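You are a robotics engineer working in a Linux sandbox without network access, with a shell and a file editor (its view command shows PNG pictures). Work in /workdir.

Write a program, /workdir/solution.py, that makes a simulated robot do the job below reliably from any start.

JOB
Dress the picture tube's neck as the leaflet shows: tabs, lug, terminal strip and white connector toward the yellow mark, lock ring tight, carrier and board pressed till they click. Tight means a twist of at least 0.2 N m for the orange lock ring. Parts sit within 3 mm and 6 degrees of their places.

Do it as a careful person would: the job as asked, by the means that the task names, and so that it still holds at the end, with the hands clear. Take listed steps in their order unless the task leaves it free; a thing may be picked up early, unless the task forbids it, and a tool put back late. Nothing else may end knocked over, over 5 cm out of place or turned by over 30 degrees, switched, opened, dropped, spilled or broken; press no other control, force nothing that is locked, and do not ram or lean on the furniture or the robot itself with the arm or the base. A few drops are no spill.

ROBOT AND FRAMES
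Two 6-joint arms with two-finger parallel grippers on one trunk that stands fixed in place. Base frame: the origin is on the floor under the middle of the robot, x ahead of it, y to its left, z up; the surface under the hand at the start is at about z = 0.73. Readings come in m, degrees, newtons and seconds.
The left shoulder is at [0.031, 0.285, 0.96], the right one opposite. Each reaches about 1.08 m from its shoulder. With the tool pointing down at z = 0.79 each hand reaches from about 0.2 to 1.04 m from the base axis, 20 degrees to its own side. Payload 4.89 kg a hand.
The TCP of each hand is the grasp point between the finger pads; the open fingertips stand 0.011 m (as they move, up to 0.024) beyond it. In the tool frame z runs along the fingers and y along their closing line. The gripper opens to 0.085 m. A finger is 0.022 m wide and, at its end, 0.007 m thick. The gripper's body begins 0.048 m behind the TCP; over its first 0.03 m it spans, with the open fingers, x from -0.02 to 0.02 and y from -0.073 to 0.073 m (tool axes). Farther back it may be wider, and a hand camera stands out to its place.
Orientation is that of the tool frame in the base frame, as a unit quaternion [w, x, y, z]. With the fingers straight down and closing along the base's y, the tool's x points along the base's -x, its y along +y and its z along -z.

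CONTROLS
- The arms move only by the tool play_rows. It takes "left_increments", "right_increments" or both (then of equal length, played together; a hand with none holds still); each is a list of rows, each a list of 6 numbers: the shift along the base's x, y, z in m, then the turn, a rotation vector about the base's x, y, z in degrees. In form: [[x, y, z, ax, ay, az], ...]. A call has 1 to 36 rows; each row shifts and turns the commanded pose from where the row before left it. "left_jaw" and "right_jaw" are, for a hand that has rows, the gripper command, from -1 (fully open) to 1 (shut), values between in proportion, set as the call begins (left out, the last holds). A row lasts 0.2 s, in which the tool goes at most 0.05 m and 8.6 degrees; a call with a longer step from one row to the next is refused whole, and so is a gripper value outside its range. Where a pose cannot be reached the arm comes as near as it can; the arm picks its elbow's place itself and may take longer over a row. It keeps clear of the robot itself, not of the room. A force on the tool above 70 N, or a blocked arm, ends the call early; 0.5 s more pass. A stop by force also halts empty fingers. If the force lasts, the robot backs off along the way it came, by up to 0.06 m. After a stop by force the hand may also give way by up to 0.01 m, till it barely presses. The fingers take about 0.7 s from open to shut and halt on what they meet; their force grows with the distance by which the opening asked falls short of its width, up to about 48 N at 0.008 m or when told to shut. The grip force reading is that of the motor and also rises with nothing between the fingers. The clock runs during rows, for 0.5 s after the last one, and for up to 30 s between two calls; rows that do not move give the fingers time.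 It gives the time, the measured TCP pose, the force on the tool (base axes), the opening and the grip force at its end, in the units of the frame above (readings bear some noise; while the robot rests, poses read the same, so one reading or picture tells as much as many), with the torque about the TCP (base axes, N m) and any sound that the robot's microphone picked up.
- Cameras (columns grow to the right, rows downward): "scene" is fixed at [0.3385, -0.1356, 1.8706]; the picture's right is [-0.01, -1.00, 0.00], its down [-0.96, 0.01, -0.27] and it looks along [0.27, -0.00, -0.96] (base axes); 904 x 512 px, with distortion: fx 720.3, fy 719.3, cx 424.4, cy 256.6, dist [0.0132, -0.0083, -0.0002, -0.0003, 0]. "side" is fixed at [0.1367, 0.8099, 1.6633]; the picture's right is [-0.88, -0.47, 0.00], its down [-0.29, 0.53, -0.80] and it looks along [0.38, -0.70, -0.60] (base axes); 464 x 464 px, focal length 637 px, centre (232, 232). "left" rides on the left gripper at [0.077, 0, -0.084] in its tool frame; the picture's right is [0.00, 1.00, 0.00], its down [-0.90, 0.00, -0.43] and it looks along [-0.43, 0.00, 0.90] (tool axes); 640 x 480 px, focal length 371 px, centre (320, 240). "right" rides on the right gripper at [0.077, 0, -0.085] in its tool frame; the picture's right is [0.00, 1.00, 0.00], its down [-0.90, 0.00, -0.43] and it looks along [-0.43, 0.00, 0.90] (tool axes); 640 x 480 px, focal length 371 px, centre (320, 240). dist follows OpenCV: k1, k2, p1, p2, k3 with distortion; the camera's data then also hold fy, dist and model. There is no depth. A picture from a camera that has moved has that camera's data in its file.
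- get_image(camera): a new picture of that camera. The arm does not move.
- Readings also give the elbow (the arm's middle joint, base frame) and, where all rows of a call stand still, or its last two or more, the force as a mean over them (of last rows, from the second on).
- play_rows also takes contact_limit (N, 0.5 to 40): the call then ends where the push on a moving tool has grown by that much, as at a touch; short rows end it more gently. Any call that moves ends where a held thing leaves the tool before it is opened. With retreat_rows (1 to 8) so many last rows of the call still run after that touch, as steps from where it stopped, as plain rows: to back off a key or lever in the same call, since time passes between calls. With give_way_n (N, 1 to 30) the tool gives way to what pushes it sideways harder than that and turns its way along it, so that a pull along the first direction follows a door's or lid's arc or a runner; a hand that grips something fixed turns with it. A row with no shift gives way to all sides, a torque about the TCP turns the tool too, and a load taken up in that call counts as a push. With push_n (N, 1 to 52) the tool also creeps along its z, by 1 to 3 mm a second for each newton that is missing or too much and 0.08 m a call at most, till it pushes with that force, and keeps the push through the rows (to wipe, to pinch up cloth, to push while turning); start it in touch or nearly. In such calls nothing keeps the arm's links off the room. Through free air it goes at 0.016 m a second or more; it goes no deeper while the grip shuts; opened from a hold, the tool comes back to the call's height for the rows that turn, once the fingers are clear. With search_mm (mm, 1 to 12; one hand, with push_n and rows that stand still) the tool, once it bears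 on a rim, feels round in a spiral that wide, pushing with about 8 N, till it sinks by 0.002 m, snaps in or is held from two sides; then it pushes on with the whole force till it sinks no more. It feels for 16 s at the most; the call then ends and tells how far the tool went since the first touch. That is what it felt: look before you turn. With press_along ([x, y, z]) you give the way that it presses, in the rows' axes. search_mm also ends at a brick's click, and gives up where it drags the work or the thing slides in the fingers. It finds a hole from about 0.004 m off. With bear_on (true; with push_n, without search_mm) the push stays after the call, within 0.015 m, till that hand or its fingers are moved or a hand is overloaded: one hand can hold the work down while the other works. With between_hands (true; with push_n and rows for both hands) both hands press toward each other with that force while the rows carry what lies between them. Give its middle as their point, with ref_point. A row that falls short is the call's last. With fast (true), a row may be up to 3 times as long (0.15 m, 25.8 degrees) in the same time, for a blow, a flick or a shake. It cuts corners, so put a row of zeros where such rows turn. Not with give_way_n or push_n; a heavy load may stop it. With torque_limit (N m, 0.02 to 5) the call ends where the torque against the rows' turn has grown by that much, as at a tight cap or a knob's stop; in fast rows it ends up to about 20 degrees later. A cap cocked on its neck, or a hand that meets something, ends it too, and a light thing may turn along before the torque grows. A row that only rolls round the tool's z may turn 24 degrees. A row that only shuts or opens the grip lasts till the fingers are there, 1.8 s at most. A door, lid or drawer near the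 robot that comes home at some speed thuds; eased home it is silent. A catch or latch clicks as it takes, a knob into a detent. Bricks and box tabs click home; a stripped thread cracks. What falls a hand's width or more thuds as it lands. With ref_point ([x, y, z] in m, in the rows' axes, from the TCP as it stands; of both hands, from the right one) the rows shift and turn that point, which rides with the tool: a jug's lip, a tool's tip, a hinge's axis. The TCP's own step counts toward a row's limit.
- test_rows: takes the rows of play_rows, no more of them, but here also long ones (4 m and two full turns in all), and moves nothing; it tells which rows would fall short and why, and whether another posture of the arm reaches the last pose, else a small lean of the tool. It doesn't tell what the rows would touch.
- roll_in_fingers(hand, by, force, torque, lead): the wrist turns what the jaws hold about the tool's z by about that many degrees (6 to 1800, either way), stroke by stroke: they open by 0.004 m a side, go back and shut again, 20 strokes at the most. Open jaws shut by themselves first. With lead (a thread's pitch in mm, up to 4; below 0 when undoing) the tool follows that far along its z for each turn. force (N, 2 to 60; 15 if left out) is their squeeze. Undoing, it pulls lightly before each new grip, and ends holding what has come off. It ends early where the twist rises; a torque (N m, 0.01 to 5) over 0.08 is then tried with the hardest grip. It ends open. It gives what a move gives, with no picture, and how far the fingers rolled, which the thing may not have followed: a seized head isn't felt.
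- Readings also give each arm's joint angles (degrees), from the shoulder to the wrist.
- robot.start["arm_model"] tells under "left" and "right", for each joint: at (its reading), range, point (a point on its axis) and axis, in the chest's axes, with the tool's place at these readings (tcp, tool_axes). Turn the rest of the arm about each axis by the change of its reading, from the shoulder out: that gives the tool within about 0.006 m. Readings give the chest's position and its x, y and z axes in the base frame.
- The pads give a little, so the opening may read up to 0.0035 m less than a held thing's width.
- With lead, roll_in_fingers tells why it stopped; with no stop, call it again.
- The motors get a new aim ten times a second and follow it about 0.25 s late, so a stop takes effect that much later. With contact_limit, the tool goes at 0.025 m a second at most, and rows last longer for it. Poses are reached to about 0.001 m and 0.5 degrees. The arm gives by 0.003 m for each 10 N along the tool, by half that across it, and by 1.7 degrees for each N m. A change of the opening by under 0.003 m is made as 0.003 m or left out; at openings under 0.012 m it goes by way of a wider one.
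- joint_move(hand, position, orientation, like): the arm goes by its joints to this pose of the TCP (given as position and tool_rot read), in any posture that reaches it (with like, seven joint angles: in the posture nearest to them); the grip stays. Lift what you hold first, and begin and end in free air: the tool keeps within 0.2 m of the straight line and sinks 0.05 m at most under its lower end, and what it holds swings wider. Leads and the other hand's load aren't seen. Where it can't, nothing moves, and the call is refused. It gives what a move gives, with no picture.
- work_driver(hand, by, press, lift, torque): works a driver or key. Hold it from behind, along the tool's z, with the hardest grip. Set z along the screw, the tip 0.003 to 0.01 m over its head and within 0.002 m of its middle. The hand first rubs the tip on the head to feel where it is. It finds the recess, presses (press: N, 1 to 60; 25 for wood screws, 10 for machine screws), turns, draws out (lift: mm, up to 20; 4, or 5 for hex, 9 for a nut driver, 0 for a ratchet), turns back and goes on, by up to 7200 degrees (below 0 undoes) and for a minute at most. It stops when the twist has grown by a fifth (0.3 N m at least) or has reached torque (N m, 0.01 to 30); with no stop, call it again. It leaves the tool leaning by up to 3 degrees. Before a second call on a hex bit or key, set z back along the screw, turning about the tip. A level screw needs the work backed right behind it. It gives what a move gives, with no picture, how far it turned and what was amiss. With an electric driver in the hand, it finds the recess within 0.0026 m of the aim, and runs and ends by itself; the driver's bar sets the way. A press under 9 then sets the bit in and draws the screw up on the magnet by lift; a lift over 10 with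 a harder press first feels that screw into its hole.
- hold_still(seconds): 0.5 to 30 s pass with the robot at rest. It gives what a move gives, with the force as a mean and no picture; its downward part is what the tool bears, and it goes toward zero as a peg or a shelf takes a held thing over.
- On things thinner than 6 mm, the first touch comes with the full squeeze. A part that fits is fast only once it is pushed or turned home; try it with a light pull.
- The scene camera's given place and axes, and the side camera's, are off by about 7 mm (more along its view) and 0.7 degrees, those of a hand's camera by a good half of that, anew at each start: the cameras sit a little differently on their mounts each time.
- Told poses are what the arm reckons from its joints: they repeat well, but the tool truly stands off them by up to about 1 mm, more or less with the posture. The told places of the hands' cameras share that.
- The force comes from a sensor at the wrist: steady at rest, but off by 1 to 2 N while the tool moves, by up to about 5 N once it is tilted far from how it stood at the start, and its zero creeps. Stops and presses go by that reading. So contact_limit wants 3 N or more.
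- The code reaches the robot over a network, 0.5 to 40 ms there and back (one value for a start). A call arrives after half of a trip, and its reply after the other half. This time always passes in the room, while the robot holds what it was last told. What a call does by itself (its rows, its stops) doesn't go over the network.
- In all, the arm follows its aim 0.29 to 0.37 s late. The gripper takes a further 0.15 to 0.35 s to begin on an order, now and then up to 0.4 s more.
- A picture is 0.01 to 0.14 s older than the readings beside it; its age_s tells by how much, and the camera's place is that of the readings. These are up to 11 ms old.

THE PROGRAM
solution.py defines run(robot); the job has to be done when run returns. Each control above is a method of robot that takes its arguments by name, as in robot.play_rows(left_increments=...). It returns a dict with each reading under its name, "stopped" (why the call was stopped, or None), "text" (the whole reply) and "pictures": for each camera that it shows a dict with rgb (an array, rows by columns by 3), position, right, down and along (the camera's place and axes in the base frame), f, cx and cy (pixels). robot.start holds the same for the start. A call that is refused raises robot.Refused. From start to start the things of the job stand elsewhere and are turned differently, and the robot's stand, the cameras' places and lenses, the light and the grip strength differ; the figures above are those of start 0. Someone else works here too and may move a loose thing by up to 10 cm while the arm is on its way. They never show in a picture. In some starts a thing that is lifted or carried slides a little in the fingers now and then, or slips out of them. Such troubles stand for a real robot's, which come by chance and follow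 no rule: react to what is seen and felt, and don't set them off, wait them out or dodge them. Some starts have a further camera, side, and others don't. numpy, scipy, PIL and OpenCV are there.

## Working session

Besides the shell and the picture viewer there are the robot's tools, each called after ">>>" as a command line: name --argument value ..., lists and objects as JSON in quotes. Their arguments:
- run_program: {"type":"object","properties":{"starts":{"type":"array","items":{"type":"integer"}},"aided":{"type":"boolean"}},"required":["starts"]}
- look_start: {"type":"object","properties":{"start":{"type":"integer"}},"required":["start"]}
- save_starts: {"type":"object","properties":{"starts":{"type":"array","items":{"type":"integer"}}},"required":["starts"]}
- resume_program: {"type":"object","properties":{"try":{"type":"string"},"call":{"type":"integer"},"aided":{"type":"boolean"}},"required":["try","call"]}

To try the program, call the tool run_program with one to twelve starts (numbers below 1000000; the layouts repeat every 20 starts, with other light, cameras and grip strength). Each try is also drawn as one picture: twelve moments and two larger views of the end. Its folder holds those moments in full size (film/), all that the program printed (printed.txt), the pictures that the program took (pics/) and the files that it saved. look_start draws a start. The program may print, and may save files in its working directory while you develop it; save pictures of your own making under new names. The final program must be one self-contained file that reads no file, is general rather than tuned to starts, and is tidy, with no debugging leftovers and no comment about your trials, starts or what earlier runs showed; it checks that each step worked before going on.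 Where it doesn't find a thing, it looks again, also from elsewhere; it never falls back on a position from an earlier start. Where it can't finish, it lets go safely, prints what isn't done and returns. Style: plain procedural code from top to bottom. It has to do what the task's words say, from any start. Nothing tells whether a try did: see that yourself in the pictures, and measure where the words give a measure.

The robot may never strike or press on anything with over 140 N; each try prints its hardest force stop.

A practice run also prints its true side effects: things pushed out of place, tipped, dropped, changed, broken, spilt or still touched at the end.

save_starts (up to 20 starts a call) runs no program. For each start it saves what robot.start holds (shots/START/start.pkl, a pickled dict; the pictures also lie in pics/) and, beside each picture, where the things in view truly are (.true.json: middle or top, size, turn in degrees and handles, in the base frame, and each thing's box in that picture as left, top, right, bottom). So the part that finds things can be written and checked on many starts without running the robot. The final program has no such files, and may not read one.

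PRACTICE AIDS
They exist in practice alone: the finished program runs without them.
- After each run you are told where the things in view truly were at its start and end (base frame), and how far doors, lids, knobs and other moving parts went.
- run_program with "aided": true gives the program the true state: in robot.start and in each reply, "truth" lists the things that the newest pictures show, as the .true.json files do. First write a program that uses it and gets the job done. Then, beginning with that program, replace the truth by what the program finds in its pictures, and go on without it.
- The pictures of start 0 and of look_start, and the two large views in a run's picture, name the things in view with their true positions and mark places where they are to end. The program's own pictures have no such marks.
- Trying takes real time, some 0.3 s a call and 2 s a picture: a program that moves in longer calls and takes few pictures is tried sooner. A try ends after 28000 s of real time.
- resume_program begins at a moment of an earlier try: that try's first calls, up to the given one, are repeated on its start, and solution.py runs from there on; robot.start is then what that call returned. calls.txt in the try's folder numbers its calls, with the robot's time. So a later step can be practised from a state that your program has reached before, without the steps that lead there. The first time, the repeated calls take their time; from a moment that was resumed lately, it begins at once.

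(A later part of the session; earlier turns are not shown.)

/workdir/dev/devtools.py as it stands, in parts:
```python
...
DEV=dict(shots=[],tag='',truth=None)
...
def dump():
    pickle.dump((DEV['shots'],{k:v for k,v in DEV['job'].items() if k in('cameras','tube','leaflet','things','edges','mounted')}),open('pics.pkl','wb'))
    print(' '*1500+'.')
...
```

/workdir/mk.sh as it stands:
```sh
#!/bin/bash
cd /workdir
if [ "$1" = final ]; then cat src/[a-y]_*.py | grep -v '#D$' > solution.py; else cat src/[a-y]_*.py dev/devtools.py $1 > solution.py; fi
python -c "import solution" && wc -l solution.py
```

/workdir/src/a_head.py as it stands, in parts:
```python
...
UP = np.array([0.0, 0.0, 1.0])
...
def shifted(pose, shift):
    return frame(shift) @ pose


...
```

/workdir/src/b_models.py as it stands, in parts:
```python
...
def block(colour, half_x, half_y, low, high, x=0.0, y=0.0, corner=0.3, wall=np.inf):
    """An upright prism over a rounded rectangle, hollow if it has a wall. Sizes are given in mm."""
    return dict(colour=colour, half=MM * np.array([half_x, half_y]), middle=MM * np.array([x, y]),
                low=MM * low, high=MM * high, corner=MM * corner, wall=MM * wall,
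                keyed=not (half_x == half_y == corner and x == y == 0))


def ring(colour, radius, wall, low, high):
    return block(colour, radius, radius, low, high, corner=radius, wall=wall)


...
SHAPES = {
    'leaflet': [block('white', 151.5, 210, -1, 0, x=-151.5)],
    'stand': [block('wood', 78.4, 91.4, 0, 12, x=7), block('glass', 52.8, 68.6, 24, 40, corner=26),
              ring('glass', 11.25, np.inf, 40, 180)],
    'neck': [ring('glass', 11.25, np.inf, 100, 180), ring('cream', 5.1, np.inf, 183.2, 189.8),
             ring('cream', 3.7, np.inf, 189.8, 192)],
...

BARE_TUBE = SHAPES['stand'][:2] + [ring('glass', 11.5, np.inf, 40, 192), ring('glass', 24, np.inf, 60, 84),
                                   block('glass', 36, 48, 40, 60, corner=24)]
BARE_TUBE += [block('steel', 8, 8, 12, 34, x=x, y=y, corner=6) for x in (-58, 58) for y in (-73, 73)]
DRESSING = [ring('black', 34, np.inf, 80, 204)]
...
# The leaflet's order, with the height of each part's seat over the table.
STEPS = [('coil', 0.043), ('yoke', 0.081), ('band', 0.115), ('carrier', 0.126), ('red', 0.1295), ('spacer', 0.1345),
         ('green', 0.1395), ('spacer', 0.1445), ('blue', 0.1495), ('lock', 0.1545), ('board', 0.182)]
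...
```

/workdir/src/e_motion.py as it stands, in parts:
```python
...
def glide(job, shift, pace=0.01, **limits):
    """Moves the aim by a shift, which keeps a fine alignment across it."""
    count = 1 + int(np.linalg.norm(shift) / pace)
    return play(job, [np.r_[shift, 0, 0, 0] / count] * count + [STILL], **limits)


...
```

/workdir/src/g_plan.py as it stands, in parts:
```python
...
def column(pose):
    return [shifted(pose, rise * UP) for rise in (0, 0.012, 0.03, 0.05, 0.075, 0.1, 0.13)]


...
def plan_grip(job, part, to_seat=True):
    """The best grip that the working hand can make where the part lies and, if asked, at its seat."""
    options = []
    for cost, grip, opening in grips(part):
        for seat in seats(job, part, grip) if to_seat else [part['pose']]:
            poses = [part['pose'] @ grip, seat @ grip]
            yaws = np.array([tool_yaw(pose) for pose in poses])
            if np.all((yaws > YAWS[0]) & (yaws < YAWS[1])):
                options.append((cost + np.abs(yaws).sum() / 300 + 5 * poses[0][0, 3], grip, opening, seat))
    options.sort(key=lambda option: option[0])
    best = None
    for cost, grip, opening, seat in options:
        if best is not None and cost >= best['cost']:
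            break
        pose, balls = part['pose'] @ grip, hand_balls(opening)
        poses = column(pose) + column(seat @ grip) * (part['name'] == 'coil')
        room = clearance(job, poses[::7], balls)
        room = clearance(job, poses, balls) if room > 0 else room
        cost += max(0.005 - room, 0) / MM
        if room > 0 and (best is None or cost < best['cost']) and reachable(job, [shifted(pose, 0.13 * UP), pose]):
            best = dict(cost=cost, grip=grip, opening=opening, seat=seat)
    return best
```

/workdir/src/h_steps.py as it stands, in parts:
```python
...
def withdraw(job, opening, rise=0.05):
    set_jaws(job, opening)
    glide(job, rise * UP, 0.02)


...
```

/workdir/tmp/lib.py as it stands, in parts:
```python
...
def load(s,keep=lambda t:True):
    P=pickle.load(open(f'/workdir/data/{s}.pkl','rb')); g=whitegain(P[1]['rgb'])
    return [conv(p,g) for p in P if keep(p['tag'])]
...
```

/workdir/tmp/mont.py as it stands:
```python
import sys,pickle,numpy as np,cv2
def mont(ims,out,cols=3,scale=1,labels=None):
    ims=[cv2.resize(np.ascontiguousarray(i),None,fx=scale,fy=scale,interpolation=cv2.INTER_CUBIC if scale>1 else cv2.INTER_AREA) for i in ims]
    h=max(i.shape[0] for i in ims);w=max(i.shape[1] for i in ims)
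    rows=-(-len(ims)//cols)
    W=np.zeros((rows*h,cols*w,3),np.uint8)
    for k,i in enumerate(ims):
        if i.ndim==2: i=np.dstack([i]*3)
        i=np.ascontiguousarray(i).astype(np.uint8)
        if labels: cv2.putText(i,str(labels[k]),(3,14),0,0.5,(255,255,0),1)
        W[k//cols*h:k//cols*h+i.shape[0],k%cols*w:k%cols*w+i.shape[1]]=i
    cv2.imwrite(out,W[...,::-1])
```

```bash
cd /workdir && cat src/h_steps.py dev/devtools.py tmp/lib.py
```

```text
# ---------------------------------------------------------------- looking round

def use_hand(job, hand):
    """Makes a hand the working one, after moving the other out of its way."""
    if job['hand'] != hand:
        front, right = job['bench'][0]
        rest = (front - 0.1, job['bench'][1, 1] + 0.25) if job['hand'] == 'left' else (front, right + FOREARM + 0.03)
        move(job, raised(tcp(job), 0.98))
        move(job, tool((*rest, 1.12)), opening=WIDE)
        job['hand'] = hand


def tour(job, centre, stations):
    """A shot from each station, given by its offset from a centre, its height and the hand's angles."""
    shots = []
    for x, y, height, *angles in stations:
        move(job, tool((centre[0] + x, centre[1] + y, height), *angles), opening=WIDE)
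        shots.append(shoot(job))
    return shots


def overview(job):
    """Six shots that together show the whole bench."""
    right, middle, left = FOREARM + 0.028, np.ptp(job['bench'][:, 1]) / 2 + 0.05, np.ptp(job['bench'][:, 1]) - 0.13
    move(job, raised(tcp(job), 1.04))
    return tour(job, job['bench'][0], [(0.1, right, 1.04, 0, -5), (0.22, right, 1.06), (0.22, middle, 1.06),
                                       (0.18, left, 1.04), (0.09, left, 1.04, 0, -5), (0.08, middle, 1.04, 0, -5)])


def survey(job):
    """Finds the bench, the tube, the leaflet and the parts. Returns what is amiss, if anything."""
    pictures = []
    for job['hand'] in ('right', 'left'):
        pictures.append(look(job))
    job['bench'] = find_bench(pictures)
    use_hand(job, 'right')
    shots = overview(job)
    tube = find_tube([develop(job, shot) for shot in shots] + pictures)
    if tube is None:
        return 'the tube with its yellow mark was not found'
    shots += tour(job, tube[:2, 3], [(0, 0, 0.98, 0, 25), (0, 0, 0.98, 0, -15, 20), (0, 0, 0.98, 0, 0, -20),
                                     (0, 0, 0.96, 120), (0, 0, 0.96, 0), (0, 0, 0.96, -120)])
    if not calibrate(job, shots):
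        return 'the camera could not be calibrated'
    pictures = [develop(job, shot) for shot in shots]
    tube = refine(SHAPES['stand'], find_tube(pictures[:6]), pictures[5:], [MM, MM, MM, 0, 0, 1])[0]
    job['tube'] = refine(SHAPES['neck'], tube, pictures[9:], [0.5 * MM, 0.5 * MM, 0.5 * MM, 0, 0, 0], reach=MM)[0]
    job['bench'] = find_bench(pictures[:6])
    job['leaflet'] = find_leaflet(job, pictures[:6])
    job['woodwork'] = find_woodwork(job, pictures[:6])
    print('tube', job['tube'][:3, 3].round(4), ((job['tube'] - tube)[:3, 3] / MM).round(1), round(yaw_of(job['tube']), 1), 'leaflet', job['leaflet'][:2, 3].round(3), job['bench'].round(3).ravel())  #D
    seen = [(score, name, pose) for name in GRIPS for pose, score in find_parts(job, name, pictures[:6])]
    for score, name, pose in sorted(seen, key=lambda each: -each[0]):
        missing = [part for part in job['parts'] if part['name'] == name and part['pose'] is None]
        if missing and score > FOUND and vacant(job, pose):
            missing[0]['pose'] = pose
            job['loose'].append(missing[0])
    job['pegs'] = [part['pose'][:2, 3] for part in job['loose'] if part['pose'][2, 3] > TABLE + 0.017]
    return None


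def vacant(job, pose, wanted=None):
    """Whether a place is taken neither by another loose part nor by the neck."""
    places = [part['pose'] for part in job['loose'] if part is not wanted and part['name'] != 'coil'] + [job['tube']]
    return all(np.linalg.norm(pose[:2, 3] - place[:2, 3]) > 0.025 for place in places)


def spot(job, part, pictures):
    """Updates a part's pose from pictures and tells whether they show it."""
    guesses = [] if part['pose'] is None else [part['pose']]
    for pose, score in find_parts(job, part['name'], pictures, guesses):
        print('  spot', part['name'], pose[:3, 3].round(3), round(score, 2))  #D
        if score > FOUND and vacant(job, pose, part):
            part['pose'] = pose
            if not any(part is other for other in job['loose']):
                job['loose'].append(part)
            return True
    return False


def search(job, part):
    """Looks over the whole bench for a part that is not where it was."""
    use_hand(job, 'right')
    return spot(job, part, [develop(job, shot) for shot in overview(job)])


def inspect(job, part, yaw):
    """Measures a part's pose from two sides at close range. Tells whether it still lies there."""
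    shape = SHAPES[part['name']]
    point = part['pose'][:3, 3] + (0.15 if part['name'] == 'coil' else 0.05 + max(solid['high'] for solid in shape)) * UP
    pictures = []
    for turns in ((-110, 110, -80, 80, -55, 55), (0, -20, 20)):
        pose = vantage(job, point, sorted(yaw + np.array(turns), key=abs) if turns[0] else yaw + np.array(turns), WIDE)
        if pose is not None and travel(job, pose, WIDE):
            pictures.append(look(job))
    if not pictures:
        return False
    tilt = 1.5 * (part['name'] == 'coil')
    pose = refine(shape, part['pose'], pictures, [1.5 * MM, 1.5 * MM, MM * (len(pictures) > 1), tilt, tilt, 2])[0]
    if part['name'] not in ('coil', 'board'):
        pose = best_turn(shape, pose, pictures, range(0, 360, 12))
    part['pose'] = refine(shape, pose, pictures, [0.2 * MM, 0.2 * MM, 0, 0, 0, 1], reach=0.5 * MM)[0]
    print('  inspect', part['name'], job['hand'], err(part, part['pose']), [round(belief(shape, part['pose'], [p]), 2) for p in pictures], [(p['tool'][2, 3].round(3).item(), round(tool_yaw(p['tool']))) for p in pictures])  #D
    return belief(shape, part['pose'], pictures) > FOUND and belief(shape, part['pose'], pictures[-1:]) > FOUND / 2


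# ---------------------------------------------------------------- picking up

def holding(job, part):
    return abs(reading(job, 'gripper_width') - GRIPS[part['name']][0]) < 0.004


def take(job, part, to_seat=True):
    """Measures a part, grips it and lifts it a little. Returns the plan that was used, or None."""
    plan = plan_grip(job, part, to_seat)
    if plan is None or not inspect(job, part, tool_yaw(part['pose'] @ plan['grip'])):
        return None
    plan = plan_grip(job, part, to_seat)
    if plan is None:
        return None
    goal = part['pose'] @ plan['grip']
    above = shifted(goal, 0.03 * UP)
    if clearance(job, path(tcp(job), above, 0.01), hand_balls(WIDE)) > 0.004:
        move(job, above, 0.02, plan['opening'])
    else:
        travel(job, above, plan['opening'])
    set_jaws(job, plan['opening'])
    align(job, goal)
    glide(job, (goal - tcp(job))[:3, 3] * UP, contact_limit=6)
    print('  take', part['name'], 'cost', round(plan['cost'] - 5 * goal[0, 3], 2), 'yaw', round(tool_yaw(goal)), 'lean', round(180 - lean_of(goal)), 'off', ((tcp(job) - goal)[:3, 3] / MM).round(1), job['reply']['stopped'])  #D
    if tcp(job)[2, 3] - goal[2, 3] < 2 * MM:
        hold = np.linalg.inv(tcp(job)) @ part['pose']
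        set_jaws(job, 0)
        part['hold'] = hold if part['name'] == 'coil' else shifted(hold, (0, -hold[1, 3], 0))
        print('  gripped', reading(job, 'gripper_width'), reading(job, 'force'))  #D
        if holding(job, part):
            glide(job, 0.025 * UP)
            if holding(job, part):
                return plan
    withdraw(job, plan['opening'])
    return None


def withdraw(job, opening, rise=0.05):
    set_jaws(job, opening)
    glide(job, rise * UP, 0.02)


def free_place(job, part, grip):
    """A pose on the bare bench near the tube, in reach of the working hand, to set a part down at."""
    places = PLAN[::5, ::5].reshape(-1, 2)
    places = places[np.all((places > job['bench'][0] + 0.035) & (places < job['bench'][1] - 0.035), 1)]
    room = np.min([tree.query(np.c_[places, np.full(len(places), TABLE + 0.01)])[0] for tree, _ in job['obstacles']], 0)
    ideal = job['tube'][:2, 3] + [-0.12, 0.1]
    for place in sorted(places[room > 0.038], key=lambda place: np.linalg.norm(place - ideal))[:40]:
        for turn in (0, -30, 30, -60, 60, -90, 90):
            pose = upright((*place, TABLE), yaw_of(job['tube']) + turn)
            goal = pose @ grip
            if (YAWS[0] < tool_yaw(goal) < YAWS[1] and clearance(job, column(goal), hand_balls(0.064)) > 0.003
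                    and reachable(job, [goal])):
                return pose
    return part['pose']


def set_down(job, part, pose):
    """Lowers the held part to a pose on the bench and lets go of it."""
    goal = pose @ np.linalg.inv(part['hold'])
    if travel(job, shifted(goal, 0.015 * UP), load=part) and holding(job, part):
        glide(job, -0.018 * UP, 0.003, contact_limit=4)
        part['pose'] = pose
    withdraw(job, GRIPS[part['name']][0] + 0.012)


def ferry(job, part):
    """Brings a part that can't be taken straight to its seat to a better place, with either hand."""
    if plan_grip(job, part, False) is None:
        use_hand(job, 'left')
        if 'left' not in job['cameras']:
            calibrate(job, tour(job, job['tube'][:2, 3], [(-0.06, 0.3, 1.04, 0, -5), (-0.03, 0.2, 1.0, 100), (0, 0.22, 1.0, 0, 25),
                                                          (-0.07, 0.12, 1.02, 0, -10, -20), (-0.04, 0.26, 1.0, 0, 0, 15),
                                                          (-0.03, 0.2, 1.0, -100), (0.04, 0.24, 1.0, 0)]))
    if take(job, part, False):
        set_down(job, part, free_place(job, part, np.linalg.inv(part['hold'])))
    use_hand(job, 'right')


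# ---------------------------------------------------------------- putting on

def neck_in(job, pose):
    """The neck as a solid in a part's frame: it hides the far side of a part that sits on it."""
    return [ring('glass', 11.5, np.inf, -50, (job['tube'][2, 3] + NECK - 0.012 - pose[2, 3]) / MM)]


def measure_turn(job, part, pose, picture, others=()):
    """A part's pose with its turn measured anew in one picture, and the belief that the part is there."""
    shape = SHAPES[part['name']]
    body = [solid for solid in shape if solid is shape[0] or not solid['keyed']]
    seen = refine(body, pose, [picture], [0, 0, MM, 0, 0, 1], others, MM)[0]
    seen = best_turn(shape, seen, [picture], range(-36, 37, 12), others)
    seen = refine(shape, seen, [picture], [0.3 * MM, 0.3 * MM, 0.3 * MM, 0, 0, 1], others, 0.5 * MM)[0]
    turn = wrap(yaw_of(seen) - yaw_of(pose)) * is_keyed(part)
    print('  turn', part['name'], round(turn, 1), 'seen', ((seen - pose)[:3, 3] / MM).round(1), 'belief', round(belief(shape, seen, [picture], others), 2), 'err', err(part, pose @ upright((0, 0, 0), turn)))  #D
    return pose @ upright((0, 0, 0), turn), belief(shape, seen, [picture], others)


def correct_turn(job, part, seat):
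    """Turns the held part about its own axis till it points the way of its seat."""
    for _ in range(3):
        pose = tcp(job) @ part['hold']
        pose, score = measure_turn(job, part, pose, look(job), neck_in(job, pose))
        if score < FOUND / 2:
            return
        part['hold'] = np.linalg.inv(tcp(job)) @ pose
        turn = wrap(yaw_of(seat) - yaw_of(pose))
        if abs(turn) < 1.2:
            return
        play(job, rows_along([turned(tcp(job), share * turn * UP, pose[:3, 3]) for share in np.linspace(0, 1, 7)]) + [STILL])


def underside(job, part):
    return (tcp(job) @ part['hold'])[2, 3]


def thread_on(job, part, seat, bottom):
    """Lowers the held part over the neck till its underside is at a height. Where it catches on a rim, it
    backs off and tries a little to the side."""
    aim = seat @ np.linalg.inv(part['hold'])
    offsets = [radius * MM * np.array([np.cos(angle), np.sin(angle), 0]) for radius in (0.9, 1.8)
               for angle in np.radians([0, 180, 90, 270, 45, 225, 135, 315])]
    for offset in [np.zeros(3)] * 2 + offsets:
        align(job, shifted(aim, offset))
        glide(job, (bottom - underside(job, part)) * UP, 0.003, contact_limit=3.5)
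        if not holding(job, part):
            return False
        if underside(job, part) - bottom < 2 * MM:
            return True
        print('  SNAG', part['name'], round(underside(job, part) - seat[2, 3], 4), (offset / MM).round(1), ((tcp(job) - aim)[:2, 3] / MM).round(1), reading(job, 'force'), reading(job, 'ft_torque'), DEV['n'])  #D
        glide(job, 3 * MM * UP)
    return False


def press(job, most):
    """Pushes down step by step till a click is heard or the force is reached, then eases off."""
    clicks, rest, pushed = job['clicks'], reading(job, 'force')[2], 0
    while job['clicks'] == clicks and pushed < 0.04 and reading(job, 'force')[2] - min(rest, 0) < most:
        if glide(job, -1.5 * MM * UP):
            return job['clicks'] > clicks
        pushed += 1.5 * MM
    print('  press', job['clicks'] - clicks, reading(job, 'force'), round(pushed, 4), tcp(job)[2, 3])  #D
    while reading(job, 'force')[2] > 4 and pushed > -0.003:
        ease = MM + 0.3 * MM * reading(job, 'force')[2]
        glide(job, ease * UP)
        pushed -= ease
    return job['clicks'] > clicks


def put_on(job, part, seat):
    """Carries the held part to the neck and lowers it to its seat. Tells whether it got there."""
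    top = job['tube'][2, 3] + NECK
    if not travel(job, raised(seat, top + 0.02) @ np.linalg.inv(part['hold']), load=part) or not holding(job, part):
        return False
    if is_keyed(part) and part['name'] != 'board':
        correct_turn(job, part, seat)
    glide(job, -0.014 * UP)
    palm = top - 0.046 - (tcp(job)[2, 3] - underside(job, part))
    if not thread_on(job, part, seat, max(seat[2, 3] + (0.007 if part['name'] == 'lock' else 0.004), palm)):
        return False
    if is_keyed(part) and part['name'] != 'board':
        correct_turn(job, part, seat)
    glide(job, (max(seat[2, 3] - 0.002, palm) - underside(job, part)) * UP, 0.002, contact_limit=3.5)
    print('  down', part['name'], round((underside(job, part) - seat[2, 3]) / MM, 1), reading(job, 'force'))  #D
    return holding(job, part)


def let_go(job, part):
    withdraw(job, GRIPS[part['name']][0] + 0.009, job['tube'][2, 3] + NECK + 0.05 - tcp(job)[2, 3])


def lay_coil(job, part, seat):
    """Brings the held coil over the neck, measures how it hangs, and lays it on the funnel."""
    for _ in range(2):
        above = raised(seat, job['tube'][2, 3] + NECK + 0.03) @ np.linalg.inv(part['hold'])
        if not travel(job, above, load=part) or not holding(job, part):
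            return False
        picture = look(job)
        pose = refine(SHAPES['coil'], tcp(job) @ part['hold'], [picture], [2 * MM, 2 * MM, 2 * MM, 3, 3, 3], reach=4 * MM)[0]
        print('  hang', ((pose - tcp(job) @ part['hold'])[:3, 3] / MM).round(1), round(lean_of(pose), 1), round(belief(SHAPES['coil'], pose, [picture]), 2), err(part, pose), reading(job, 'force'))  #D
        part['hold'] = np.linalg.inv(tcp(job)) @ pose
    align(job, seat @ np.linalg.inv(part['hold']))
    glide(job, (seat[2, 3] - 0.005 - underside(job, part)) * UP, 0.005, contact_limit=3.5)
    look(job); print('  coil down', round(underside(job, part), 4), err(part, tcp(job) @ part['hold']), reading(job, 'force'))  #D
    withdraw(job, 0.02, 0.17)
    look(job); print('  coil end', err(part, seat))  #D
    return True


def mount(job, part):
    for attempt in range(5):
        if (attempt or part['pose'] is None) and not search(job, part):
            continue
        map_obstacles(job, part)
        if plan_grip(job, part) is None:
            ferry(job, part)
        plan = take(job, part)
        if plan is None:
            continue
        if part['name'] == 'coil':
            if lay_coil(job, part, plan['seat']):
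                return None
        elif put_on(job, part, plan['seat']):
            if part['name'] in ('carrier', 'board'):
                press(job, 52)
            let_go(job, part)
            look(job); print('  end', part['name'], err(part, plan['seat']), DEV['n'], job['reply']['time_s'])  #D
            return None
        if holding(job, part):
            return 'stuck'
    return 'not mounted'


def run(robot):
    job = dict(robot=robot, reply=robot.start, hand='left', cameras={}, clicks=0, done=0, loose=[],
               parts=[dict(name=name, seat=seat, pose=None) for name, seat in STEPS])
    trouble = survey(job)
    for part in job['parts']:
        trouble = trouble or mount(job, part)
        job['loose'] = [other for other in job['loose'] if other is not part]
        job['done'] += 1
    print(trouble)

# ======== DEV ONLY
import pickle, traceback
DEV=dict(shots=[],tag='',truth=None)
OFF={'band':.0036,'red':.0066,'green':.0066,'blue':.0066}
HT=dict(coil=.01,yoke=.044,band=.008,carrier=.038,red=.005,green=.005,blue=.005,spacer=.005,lock=.01,board=.021)
def tpose(truth,name,near):
    key={'green':'green mag'}.get(name,name)
    c=[t for t in truth or [] if key in t['name']]
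    if not c: return None
    t=min(c,key=lambda t:np.linalg.norm(np.array(t['centre'])-near)); DEV['tilt']=t['tilt']
    return upright(t['centre'],t['yaw']-90)@frame((-OFF.get(name,0),0,-HT[name]/2))
class Spy:
    def __init__(s,r): s.r=r; s.n=0
    def __getattr__(s,k):
        f=getattr(s.r,k)
        if k in('start','Refused'): return f
        def g(**a):
            r=f(**a); s.n+=1; DEV['n']=s.n
            if k=='get_image': DEV['truth']=r.get('truth')
            elif k!='test_rows':
                ex=[l[:100] for l in r['text'].split('\n') if not l.startswith(('left','right','chest','time_s')) and 'as much as was asked' not in l and 'so far' not in l and 'torque grew' not in l and 'snap' not in l]
                if ex: print('   >>',s.n,ex)
            return r
        return g
_shoot=shoot
def shoot(job):
    s=_shoot(job); s['n']=len(DEV['shots'])
    DEV['shots'].append(dict(s,raw=cv2.imencode('.jpg',s['raw'],[cv2.IMWRITE_JPEG_QUALITY,98,cv2.IMWRITE_JPEG_SAMPLING_FACTOR,cv2.IMWRITE_JPEG_SAMPLING_FACTOR_444])[1],truth=DEV['truth'],hand=job['hand'],call=DEV['n'],tag=DEV['tag']+' '+'/'.join(f.name for f in traceback.extract_stack()[-4:-1] if f.name not in('look','main','run','g')))); DEV['job']=job
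    return s
def dump():
    pickle.dump((DEV['shots'],{k:v for k,v in DEV['job'].items() if k in('cameras','tube','leaflet','things','edges','mounted')}),open('pics.pkl','wb'))
    print(' '*1500+'.')
def err(part,pose):
    T=tpose(DEV['truth'],part['name'],pose[:3,3])
    if T is None: return '%s %.1f'%(pose[:3,3].round(4),yaw_of(pose))
    return 'E%s %.1f tilt %.0f/%s'%(((pose-T)[:3,3]*1000).round(1),wrap(yaw_of(pose)-yaw_of(T),180 if part['name']=='coil' else 360)*is_keyed(part),lean_of(pose),DEV['tilt'])
_run=run
def run(robot):
    import time; t=time.time()
    try: _run(Spy(robot))
    except Exception: print(traceback.format_exc())
    finally: print('real',round(time.time()-t),'cpu',round(time.process_time())); dump()
import pickle,sys,glob
sys.path.insert(0,'/workdir/tmp')
from mont import mont
for _f in sorted(glob.glob('/workdir/src/[a-y]_*.py')): exec(compile(open(_f).read(),_f,'exec'))
STARTS=(1,2,3,4,5,7,8,9,11,14,15,18)
def whitegain(rgb):
    px=rgb[::2,::2].reshape(-1,3).astype(float); px=px[px.max(1)<250]
    px=px[px.min(1)>=np.percentile(px.min(1),96)]
    w=np.median(px,0); return w.mean()/w
def conv(p,gain):
    C=np.eye(4); C[:3,:3]=np.array([p['right'],p['down'],p['along']]).T; C[:3,3]=p['position']
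    T=np.eye(4); T[:3,:3]=p['R']; T[:3,3]=p['tcp']
    q=dict(camera=C,f=p['f'],centre=np.array([319.5,239.5]),tag=p['tag'],truth=p.get('truth'),tool=T,raw=p['rgb'])
    q['rgb']=cv2.GaussianBlur((p['rgb']*gain/255).astype(np.float32),(0,0),.6)
    free=np.zeros((480,640),np.uint8); free[2:-2,2:-2]=1
    b=finger_balls(p.get('w',.085)); W=apply(T,b[:,:3]); d=apply(np.linalg.inv(C),W)[:,2]
    for uv,r in zip(project(q,W),b[:,3]*q['f']/d): cv2.circle(free,tuple(int(x) for x in uv),int(r*1.2),0,-1)
    q['free']=free>0
    return q
def load(s,keep=lambda t:True):
    P=pickle.load(open(f'/workdir/data/{s}.pkl','rb')); g=whitegain(P[1]['rgb'])
    return [conv(p,g) for p in P if keep(p['tag'])]
OFF={'band':.0036,'red':.0066,'green':.0066,'blue':.0066}
HT=dict(coil=.01,yoke=.044,band=.008,carrier=.038,red=.005,green=.005,blue=.005,spacer=.005,lock=.01,board=.021)
def tpose(p,name,near=None):
    key={'green':'green mag'}.get(name,name)
    c=[t for t in p['truth'] if key in t['name']]
    if not c: return None
    near=p['tool'][:3,3] if near is None else near
    t=min(c,key=lambda t:np.linalg.norm(np.array(t['centre'])-near))
    return upright(t['centre'],t['yaw']-90)@frame((-OFF.get(name,0),0,-HT[name]/2))
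def draw(p,shape,pose,half=90,scale=2.5,others=(),mask=False):
    e=sight(shape,pose,[p],others)[0][1]; uv=project(p,apply(pose,e[:,:3]))
    c=np.clip(uv.mean(0),0,[640,480]).astype(int)-half
    raw=p['raw'] if 'raw' in p else np.clip(p['rgb']*255,0,255).astype(np.uint8)
    if mask: raw=raw.copy(); raw[~p['free'],2]=120
    im=cv2.warpAffine(raw,np.array([[scale,0,-c[0]*scale],[0,scale,-c[1]*scale]],float),(int(2*half*scale),)*2,flags=cv2.INTER_CUBIC)
    for (u,v),k in zip((uv-c)*scale,e[:,8]): cv2.circle(im,(int(u*16),int(v*16)),12,(255,0,255) if k else (0,255,255),-1,cv2.LINE_AA,4)
    return im
def loadrun(name,keep=lambda t:True):
    S,job=pickle.load(open(f'/workdir/runs/{name}/pics.pkl','rb')); out=[]
    for s in S:
        if not keep(s['tag']): continue
        s['raw']=cv2.imdecode(s['raw'],1); job['hand']=s['hand']; out.append(develop(job,s))
    return out,job
```

View /workdir/start0/pics/000_scene.png

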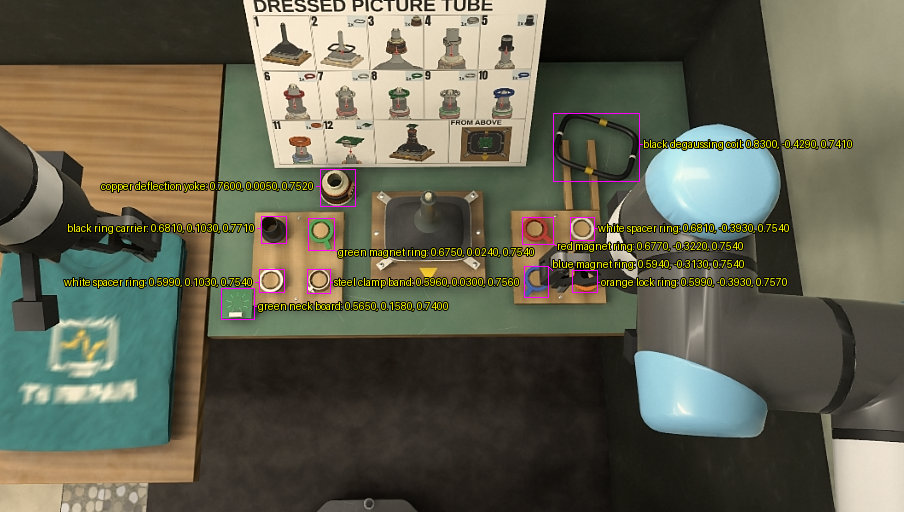

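```bash
cd /workdir && ls runs | tail -30; ls tmp; cat runs/016_start0/printed.txt | cut -c1-200 | head -60; cat shots/0/pics/000_scene.true.json | head -c 3500
```

```text
002_start0
003_start0
004_start0
005_start0
006_start0
007_start0
008_start0
009_start0
010_start0
011_start0
012_start0
013_start3
014_start1
014_start11
014_start14
014_start15
014_start18
014_start2
014_start3
014_start4
014_start5
014_start7
014_start8
014_start9
015_start0
015_start2
015_start9
016_start0
016_start12
a.png
all0.png
all1.png
b.png
cal.py
dims.py
geo.py
lib.py
mont.py
prep.py
t_find.py
t_find2.py
t_hand.py
tr.py
tube [ 0.6799 -0.1446  0.7292] [0.2 0.2 0.5] -179.9 leaflet [ 0.798 -0.099] [ 0.516 -0.594  0.992  0.204]
  inspect coil right E[-0.2  0.9 -0.1] 0.4 tilt 6/7 [0.56, 0.54] [(0.886, 22), (0.886, -33)]
  take coil cost 0.22 yaw -33 lean 6 off [ 0.3 -0.2  0.1] None
  gripped 0.0124 [ 0.3 -0.2  0.2]
  spot coil [0.748 0.101 0.735] 0.42
  inspect coil right E[-1.1  0.1 -0.4] 0.4 tilt 6/6 [0.56, 0.53] [(0.885, -51), (0.885, 4)]
  take coil cost 0.03 yaw 4 lean 6 off [-0.  -0.1  0.2] None
  gripped 0.0108 [ 4.7 -0.1  0. ]
  spot coil [0.748 0.102 0.736] 0.48
  inspect coil right E[-0.6 -0.1 -0.6] 0.2 tilt 6/6 [0.62, 0.6] [(0.885, -55), (0.886, 0)]
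  take coil cost 0.0 yaw 1 lean 6 off [-0.5 -1.1 -0. ] None
  gripped 0.0108 [3.8 0.4 0.1]
  spot coil [0.748 0.101 0.736] 0.49
  inspect coil right E[-1.6  0.2 -0.8] -0.3 tilt 6/6 [0.58, 0.6] [(0.886, 53), (0.886, -2)]
  take coil cost 0.01 yaw -2 lean 6 off [ 0.   0.  -0.2] None
  gripped 0.0108 [ 3.7 -0.2  0.1]
  spot coil [0.748 0.102 0.736] 0.48
  inspect coil right E[-1.3  0.3 -0.3] 0.4 tilt 6/6 [0.62, 0.61] [(0.885, -44), (0.886, 11)]
  take coil cost 0.02 yaw -2 lean 6 off [-0.1 -0.2 -0.1] None
  gripped 0.0108 [4.5 0.  0.2]
not mounted
real 288 cpu 93
                                                                                                                                                                                                        
{"time_s": 0.0, "things": [{"name": "black degaussing coil", "centre": [0.83, -0.429, 0.741], "size": [0.14, 0.111, 0.014], "yaw": -110.0, "tilt": 7, "foot_top_z": [0.727, 0.755], "box": [553, 113, 639, 181]}, {"name": "copper deflection yoke", "centre": [0.76, 0.005, 0.752], "size": [0.059, 0.059, 0.044], "yaw": -20.0, "tilt": 0, "foot_top_z": [0.73, 0.774], "box": [320, 169, 355, 206]}, {"name": "steel clamp band", "centre": [0.596, 0.03, 0.756], "size": [0.034, 0.04, 0.008], "yaw": -130.0, "tilt": 0, "foot_top_z": [0.752, 0.76], "box": [307, 269, 330, 293]}, {"name": "red magnet ring", "centre": [0.677, -0.322, 0.754], "size": [0.042, 0.055, 0.005], "yaw": -40.0, "tilt": 0, "foot_top_z": [0.752, 0.757], "box": [522, 217, 553, 244]}, {"name": "white spacer ring", "centre": [0.599, 0.103, 0.754], "size": [0.039, 0.039, 0.005], "yaw": -90.0, "tilt": 0, "foot_top_z": [0.752, 0.757], "box": [259, 269, 284, 292]}, {"name": "green magnet ring", "centre": [0.675, 0.024, 0.754], "size": [0.042, 0.055, 0.005], "yaw": -65.0,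 "tilt": 0, "foot_top_z": [0.752, 0.757], "box": [308, 218, 334, 250]}, {"name": "white spacer ring", "centre": [0.681, -0.393, 0.754], "size": [0.039, 0.039, 0.005], "yaw": -90.0, "tilt": 0, "foot_top_z": [0.752, 0.757], "box": [570, 217, 594, 240]}, {"name": "blue magnet ring", "centre": [0.594, -0.313, 0.754], "size": [0.042, 0.055, 0.005], "yaw": -125.0, "tilt": 0, "foot_top_z": [0.752, 0.757], "box": [524, 266, 548, 297]}, {"name": "black ring carrier", "centre": [0.681, 0.103, 0.771], "size": [0.041, 0.041, 0.038], "yaw": 90.0, "tilt": 0, "foot_top_z": [0.752, 0.79], "box": [261, 216, 286, 243]}, {"name": "orange lock ring", "centre": [0.599, -0.393, 0.757], "size": [0.044, 0.044, 0.01], "yaw": 90.0, "tilt": 0, "foot_top_z": [0.752, 0.762], "box": [572, 270, 597, 292]}, {"name": "green neck board", "centre": [0.565, 0.158, 0.74], "size": [0.048, 0.048, 0.021], "yaw": -90.0, "tilt": 0, "foot_top_z": [0.73, 0.751], "box": [221, 288, 254, 319]}]}
```

```bash
cd /workdir && python - <<'E'
import re
p='src/b_models.py'; s=open(p).read()
a=s.index("BARE_TUBE = SHAPES"); b=s.index("BARE_TUBE += [block('steel'")
s=s[:a]+"""FUNNEL = [block('glass', half_x, half_y, high - 7, high, corner=22)
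          for half_x, half_y, high in ((39.5, 52.5, 49), (37, 49, 56), (34, 45, 63), (31, 40, 69), (27, 31, 76), (22, 22, 82))]
BARE_TUBE = SHAPES['stand'][:2] + FUNNEL + [ring('glass', 11.5, np.inf, 80, 192)]
"""+s[b:]
s=s.replace("('coil', 0.043)","('coil', 0.042)")
open(p,'w').write(s)
p='src/g_plan.py'; s=open(p).read()
s=s.replace("poses = column(pose) + column(seat @ grip) * (part['name'] == 'coil')","poses = column(pose) + column(shifted(seat @ grip, 0.018 * UP)) * (part['name'] == 'coil')")
open(p,'w').write(s)
p='src/h_steps.py'; s=open(p).read()
a=s.index("    trouble = survey(job)")
s=s[:a]+"""    trouble = survey(job)
    while not trouble and job['done'] < len(job['parts']):
        part = job['parts'][job['done']]
        trouble = mount(job, part)
        job['loose'] = [other for other in job['loose'] if other is not part]
        job['done'] += 1
    print(trouble)
"""
s=s.replace("    withdraw(job, 0.02, 0.17)","    glide(job, 0.004 * UP)\n    withdraw(job, 0.015, 0.17)")
open(p,'w').write(s)
E
cat >> dev/devtools.py <<'E'
RESUME=None; STOP=99
_mount=mount
def mount(job,part):
    pickle.dump({k:v for k,v in job.items() if k not in('robot','reply','obstacles')},open('job%d.pkl'%job['done'],'wb'))
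    import time
    print('STEP',job['done'],part['name'],'call',DEV.get('n'),'t',round(job['reply']['time_s']),'cpu',round(time.process_time()))
    DEV['tag']=part['name']; DEV['job']=job
    if job['done']>=STOP: return 'dev stop'
    return _mount(job,part)
_survey=survey
def survey(job):
    if RESUME is None: return _survey(job)
    job.update(pickle.load(open('/workdir/runs/'+RESUME,'rb')))
E
sed -i "s/'cameras','tube','leaflet','things','edges','mounted'/'cameras','tube','leaflet','bench','woodwork','pegs','parts','loose','done'/" dev/devtools.py
./mk.sh
```

```text
1157 solution.py
```

>>> run_program --starts '[0,12]' --aided true

```text
start 0: the program ran to its end; ended at 670 s after 514 calls; force stops 0; side effects: none; picture: runs/017_start0/film.png
truly, at the start (base frame, m): black degaussing coil middle [0.83, -0.429, 0.741], turned -110.0 degrees; copper deflection yoke middle [0.76, 0.005, 0.752], turned -20.0 degrees; steel clamp band middle [0.596, 0.03, 0.756], turned -130.0 degrees; red magnet ring middle [0.677, -0.322, 0.754], turned -40.0 degrees; white spacer ring middle [0.599, 0.103, 0.754], turned -90.0 degrees; green magnet ring middle [0.675, 0.024, 0.754], turned -65.0 degrees; white spacer ring middle [0.681, -0.393, 0.754], turned -90.0 degrees; blue magnet ring middle [0.594, -0.313, 0.754], turned -125.0 degrees; black ring carrier middle [0.681, 0.103, 0.771], turned 90.0 degrees; orange lock ring middle [0.599, -0.393, 0.757], turned 90.0 degrees; green neck board middle [0.565, 0.158, 0.74], turned -90.0 degrees
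truly, at the end (base frame, m): black degaussing coil middle [0.676, -0.145, 0.777], turned -90.0 degrees; copper deflection yoke middle [0.68, -0.145, 0.833], turned -90.0 degrees; steel clamp band middle [0.676, -0.144, 0.849], turned -90.0 degrees; red magnet ring middle [0.674, -0.145, 0.862], turned -88.0 degrees; white spacer ring middle [0.68, -0.144, 0.867], turned -83.0 degrees; green magnet ring middle [0.674, -0.145, 0.872], turned -88.0 degrees; white spacer ring middle [0.68, -0.144, 0.877], turned -85.0 degrees; blue magnet ring middle [0.673, -0.145, 0.882], turned -87.0 degrees; black ring carrier middle [0.68, -0.145, 0.875], turned 85.0 degrees; orange lock ring middle [0.68, -0.145, 0.894], turned 83.0 degrees; green neck board middle [0.68, -0.145, 0.922], turned -90.0 degrees; picture tube leaflet middle [0.894, -0.1, 0.863], turned -90.0 degrees; folded teal t-shirt middle [0.533, 0.383, 0.759], turned -89.0 degrees; folded teal t-shirt middle [0.541, 0.386, 0.739], turned -91.0 degrees
0416 [-0.3 -0.5  0.6]
  turn blue -0.6 seen [-1.9 -0.2  0.5] belief 0.68 err E[ 0.9  0.2 -0. ] -1.3 tilt 0/0
  turn blue 1.0 seen [-0.4  0.  -0.6] belief 0.66 err E[0.5 0.1 0.5] -0.3 tilt 0/0
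  down blue 1.2 [ 0.2 -0.3  1. ]
  end blue E[ 0.4  0.1 -0.7] -0.4 tilt 0/0 437 581.0
STEP 9 lock call 437 t 581 cpu 80
  inspect lock right E[-0.   0.2  0.4] -0.0 tilt 0/0 [0.69, 0.72] [(0.81, 50), (0.811, -6)]
  take lock cost 0.02 yaw 7 lean 0 off [-0.3 -0.  -0.5] None
  gripped 0.0432 [ 0.1 -0.5  0.4]
  down lock 5.7 [ 0.2 -0.3  0.5]
  end lock E[ 0.   0.5 -5.2] -0.0 tilt 0/0 467 618.6
STEP 10 board call 467 t 619 cpu 81
  spot board [0.564 0.158 0.728] 0.32
  inspect board right E[-0.8 -0.1  0.6] 0.2 tilt 0/0 [0.72, 0.69] [(0.799, -10), (0.797, -90)]
  take board cost 2.1 yaw -90 lean 0 off [-0.3 -0.3 -0.3] None
  gripped 0.048 [-0.2 -0.2  0.3]
  down board 2.5 [ 0.  -0.6  1.1]
  press 1 [-1.7 -2.2 16.9] 0.009 0.9426
  end board E[ 0.   0.5 -0.2] 0.1 tilt 0/0 514 670.1
None
real 549 cpu 83
                                                                                                                                                                                                                                                                                                                                                                                                                                                                                                                                                                                                                                                                                                                                                                                                                                                                                                                                                                                                                                                                                                                                                                                                                                                                                                                                                                                                                                                                                                                                                            .

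start 12: the program ran to its end; ended at 637 s after 487 calls; force stops 0; side effects: none; picture: runs/017_start12/film.png
truly, at the start (base frame, m): black degaussing coil middle [0.854, -0.414, 0.742], turned 136.0 degrees; copper deflection yoke middle [0.76, 0.005, 0.752], turned -20.0 degrees; steel clamp band middle [0.596, 0.029, 0.756], turned -130.0 degrees; red magnet ring middle [0.677, -0.322, 0.754], turned -40.0 degrees; white spacer ring middle [0.599, 0.103, 0.754], turned -90.0 degrees; green magnet ring middle [0.675, 0.024, 0.754], turned -65.0 degrees; white spacer ring middle [0.681, -0.393, 0.754], turned -90.0 degrees; blue magnet ring middle [0.594, -0.313, 0.754], turned -125.0 degrees; black ring carrier middle [0.681, 0.103, 0.771], turned 90.0 degrees; orange lock ring middle [0.599, -0.393, 0.757], turned 90.0 degrees; green neck board middle [0.878, 0.164, 0.74], turned 62.0 degrees; folded teal t-shirt middle [0.534, 0.383, 0.759], turned -89.0 degrees; folded teal t-shirt middle [0.541, 0.386, 0.739], turned -91.0 degrees
truly, at the end (base frame, m): black degaussing coil middle [0.681, -0.145, 0.777], turned 90.0 degrees; copper deflection yoke middle [0.68, -0.145, 0.833], turned -90.0 degrees; steel clamp band middle [0.677, -0.145, 0.849], turned -90.0 degrees; red magnet ring middle [0.673, -0.145, 0.862], turned -88.0 degrees; white spacer ring middle [0.68, -0.145, 0.867], turned -70.0 degrees; green magnet ring middle [0.673, -0.145, 0.872], turned -88.0 degrees; white spacer ring middle [0.681, -0.145, 0.877], turned -94.0 degrees; blue magnet ring middle [0.674, -0.145, 0.882], turned -87.0 degrees; black ring carrier middle [0.68, -0.145, 0.875], turned 89.0 degrees; orange lock ring middle [0.68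, -0.145, 0.894], turned 94.0 degrees; green neck board middle [0.882, 0.163, 0.74], turned 63.0 degrees; folded teal t-shirt middle [0.534, 0.383, 0.759], turned -89.0 degrees; folded teal t-shirt middle [0.541, 0.386, 0.739], turned -91.0 degrees
 seen [ 0.2  0.2 -1. ] belief 0.69 err E[-0.6 -0.2  0.5] -0.4 tilt 0/0
  down blue 1.1 [-0.3 -0.9  0.9]
  end blue E[-0.7 -0.2 -1. ] -0.5 tilt 0/0 332 460.6
STEP 9 lock call 332 t 461 cpu 47
  inspect lock right E[-0.1  0.1 -0.1] -0.0 tilt 0/0 [0.75, 0.73] [(0.811, -53), (0.811, 2)]
  take lock cost 0.02 yaw -5 lean 0 off [-0.5  0.4  0.1] None
  gripped 0.0435 [ 0.  -0.7 -0.4]
  down lock 5.7 [-0.7 -0.7  0.4]
  end lock E[-0.1  0.1 -5.5] -0.0 tilt 0/0 364 500.5
STEP 10 board call 364 t 500 cpu 48
  inspect board left E[0.4 0.5 0.8] -0.6 tilt 0/0 [0.6, 0.67] [(0.802, -39), (0.802, -99)]
  take board cost 5.81 yaw -119 lean 0 off [-0.  -0.2 -0.5] None
  gripped 0.048 [0.6 0.1 0.4]
   >> 413 ['heard: thud', 'stopped in row 6 (left hand): the held thing left the tool; the commanded pose is now the measured o']
  spot board [0.881 0.162 0.732] 0.43
  spot board [0.882 0.163 0.731] 0.43
  spot board [0.881 0.162 0.731] 0.44
  spot board [0.881 0.162 0.731] 0.44
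not mounted
real 501 cpu 57
                                                                                                                                                                                                                                                                                                                                                                                                                                                                                                                                                                                                                                                                                                                                                                                                                                                                                                                                                                                                                                                                                                                                                                                                                                                                                                                                                                                                                                                                                                                                                            .
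```

```bash
cd /workdir; cut -c1-170 runs/017_start0/printed.txt | head -70; echo ======; grep -n -E "coil|hang|SNAG|>>|press" runs/017_start12/printed.txt | cut -c1-170
```

```text
tube [ 0.68   -0.1445  0.7293] [0.1 0.1 0.4] -179.9 leaflet [ 0.798 -0.099] [ 0.516 -0.594  0.992  0.204]
STEP 0 coil call 29 t 36 cpu 36
  inspect coil right E[-0.4  0.7  0.5] 0.4 tilt 7/7 [0.51, 0.51] [(0.886, -9), (0.887, -64)]
  take coil cost 5.08 yaw -65 lean 19 off [ 0.4 -0.2 -0.2] None
  gripped 0.0144 [0.5 0.3 0.4]
  spot coil [ 0.828 -0.428  0.737] 0.47
  inspect coil right E[-0.6  0.8  0.5] 0.6 tilt 7/7 [0.51, 0.53] [(0.887, -10), (0.887, -65)]
  take coil cost 5.09 yaw -65 lean 19 off [-0.1  0.3 -0.5] None
  gripped 0.0144 [0.5 0.6 0.3]
  spot coil [ 0.825 -0.427  0.737] 0.48
  inspect coil right E[-1.1  0.7  0.2] 0.5 tilt 7/7 [0.56, 0.52] [(0.887, 5), (0.886, -50)]
  take coil cost 4.68 yaw -50 lean 18 off [ 0.6 -0.2 -0.7] None
  gripped 0.0136 [1.1 3.  0.2]
  hang [-2.5 -2.4 -3.2] 2.6 0.29 E[-2.4 -0.  -2. ] -0.4 tilt 3/1 [-0.1 -0.6 -0.3]
  hang [ 8.   1.2 -4. ] 2.5 0.28 E[ 5.8  0.5 -5.6] -0.0 tilt 2/1 [-0.6 -0.5 -0.8]
  coil down 0.7713 E[ 5.5  1.3 -5.7] -0.2 tilt 2/1 [-2.  -5.3 -1.8]
  coil end E[ 4.   0.5 -0.7] 0.1 tilt 0/0
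STEP 1 yoke call 144 t 227 cpu 75
  inspect yoke right E[-0.1  0.3 -0.2] -0.0 tilt 0/0 [0.56, 0.47] [(0.825, -10), (0.825, 70)]
  take yoke cost 0.23 yaw 70 lean 0 off [0.1 0.7 0.5] None
  gripped 0.0272 [-0.1 -0.4  0.6]
  turn yoke -0.1 seen [-0.1  0.2  0.7] belief 0.47 err E[-0.2  0.1 -0.5] 0.1 tilt 0/0
  turn yoke 0.3 seen [-1.   0.3  2.7] belief 0.5 err E[ 0.  -0.4 -0.1] 0.4 tilt 0/1
  down yoke 2.6 [ 0.  -0.8 -1. ]
  end yoke E[ 0.   0.5 -0.7] 0.1 tilt 0/0 182 275.2
STEP 2 band call 182 t 275 cpu 76
  inspect band right E[-0.1 -0.1  0.1] 0.1 tilt 0/0 [0.74, 0.73] [(0.81, 14), (0.81, -40)]
  take band cost 0.13 yaw -40 lean 0 off [-0.9  0.3  1. ] None
  gripped 0.0336 [ 0.  -0.8  0.2]
  turn band 0.5 seen [-0.5  0.2 -0. ] belief 0.37 err E[ 0.7 -0.2 -0.2] 0.9 tilt 0/0
  turn band -0.0 seen [ 0.3  0.3 -1.9] belief 0.35 err E[ 0.7 -0.2 -0.7] 0.9 tilt 0/0
  down band 3.2 [-0.1 -0.8  0.2]
  end band E[ 0.4 -0.5 -0.7] 0.1 tilt 0/0 216 316.4
STEP 3 carrier call 216 t 316 cpu 77
  inspect carrier right E[-0.2  0.3  0.1] -0.0 tilt 0/0 [0.63, 0.63] [(0.838, -49), (0.839, 6)]
  take carrier cost 0.01 yaw 4 lean 0 off [-0.1 -0.7 -0.5] None
  gripped 0.0284 [ 0.2 -0.8  0.6]
  SNAG carrier 0.0535 [0. 0. 0.] [0.7 0.7] [ 0.  -0.3  0.4] [0.04 0.02 0.  ] 248
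  down carrier 1.5 [-0.3 -0.7  1.3]
  press 1 [-4.3 -2.9 17.8] 0.009 0.8848
  end carrier E[ 0.   0.5 -0.7] -0.0 tilt 0/0 268 378.1
STEP 4 red call 268 t 378 cpu 77
  inspect red right E[-0.3  0.3  0.8] -0.1 tilt 0/0 [0.72, 0.73] [(0.806, -6), (0.807, 50)]
  take red cost 0.17 yaw 50 lean 0 off [ 0.8 -0.2  0.6] None
  gripped 0.0416 [-0.2 -0.2  0. ]
  turn red -1.0 seen [-0.3 -0.1  0.1] belief 0.7 err E[-0.7  0.6 -0.1] -1.2 tilt 0/0
  SNAG red 0.0328 [0. 0. 0.] [0.1 0.2] [-0.7 -0.6  0.1] [0.09 0.02 0.  ] 303
  turn red 1.3 seen [-0.3 -0.1 -0.2] belief 0.59 err E[-0.4  0.1  0.1] 0.1 tilt 0/0
  down red 1.2 [-0.5 -0.7  1.1]
  end red E[-0.6  0.2 -0.7] -0.4 tilt 0/0 316 433.4
STEP 5 spacer call 316 t 433 cpu 78
  inspect spacer right E[-0.3  0.3 -0. ] 0.0 tilt 0/0 [0.7, 0.71] [(0.808, 48), (0.807, -8)]
  take spacer cost 0.02 yaw -7 lean 0 off [-0.2 -0.1  0.3] None
  gripped 0.0384 [-0.1 -0.5  0.3]
  down spacer 0.5 [-0.2 -0.4  0.7]
  end spacer E[ 0.  -0.5 -0.7] 0.0 tilt 0/0 348 473.1
STEP 6 green call 348 t 473 cpu 78
  inspect green right E[ 0.2  0.4 -0.3] -0.7 tilt 0/0 [0.66, 0.68] [(0.806, -29), (0.806, 26)]
  take green cost 0.09 yaw 24 lean 0 off [-0.2  0.  -0.7] None
  gripped 0.0416 [-0.5 -0.4  0.4]
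  turn green -0.1 seen [-0.8 -0.2  0.9] belief 0.64 err E[-0.3  0.2 -0.9] -0.3 tilt 0/0
  turn green 0.6 seen [-0.3 -0.2  0.1] belief 0.61 err E[-0.2  0.3 -0.4] 0.3 tilt 0/0
  down green 0.2 [-0.6 -0.3  1.2]
  end green E[-0.6  0.2 -0.7] -0.4 tilt 0/0 376 506.6
STEP 7 spacer call 376 t 507 cpu 79
  inspect spacer right E[ 0.2  0.5 -0. ] 0.0 tilt 0/0 [0.69, 0.72] [(0.808, 48), (0.807, -7)]
  take spacer cost 0.02 yaw -4 lean 0 off [ 0.5 -0.1  0.4] None
  gripped 0.0384 [-0.3 -0.6  0.9]
  down spacer 0.6 [-0.6 -0.7  1.4]
  end spacer E[ 0.  -0.5 -0.7] 0.0 tilt 0/0 408 546.8
======
2:STEP 0 coil call 29 t 36 cpu 30
3:  inspect coil right E[-0.3 -0.1 -0.2] -0.1 tilt 6/6 [0.62, 0.55] [(0.886, -3), (0.887, 77)]
4:  take coil cost 3.66 yaw 77 lean 1 off [0.9 0.2 0.5] None
6:  hang [ 0.1  0.7 -0.9] 2.8 0.4 E[-1.3 -0.7 -1.3] -0.1 tilt 3/1 [ 0.5 -0.9 -0.1]
7:  hang [-0.3  0.3  0.4] 0.8 0.4 E[-1.2 -0.1 -1.8] -0.2 tilt 1/2 [-0.1 -1.3  0.1]
8:  coil down 0.7767 E[-1.3 -0.3 -1.3] -0.1 tilt 1/2 [-1.4  1.9  0.8]
9:  coil end E[-1.1  0.1 -1. ] 0.0 tilt 0/0
31:  press 1 [-2.4 -3.5 17.8] 0.009 0.8851
79:   >> 413 ['heard: thud', 'stopped in row 6 (left hand): the held thing left the tool; the commanded pose is now the measured o']
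```

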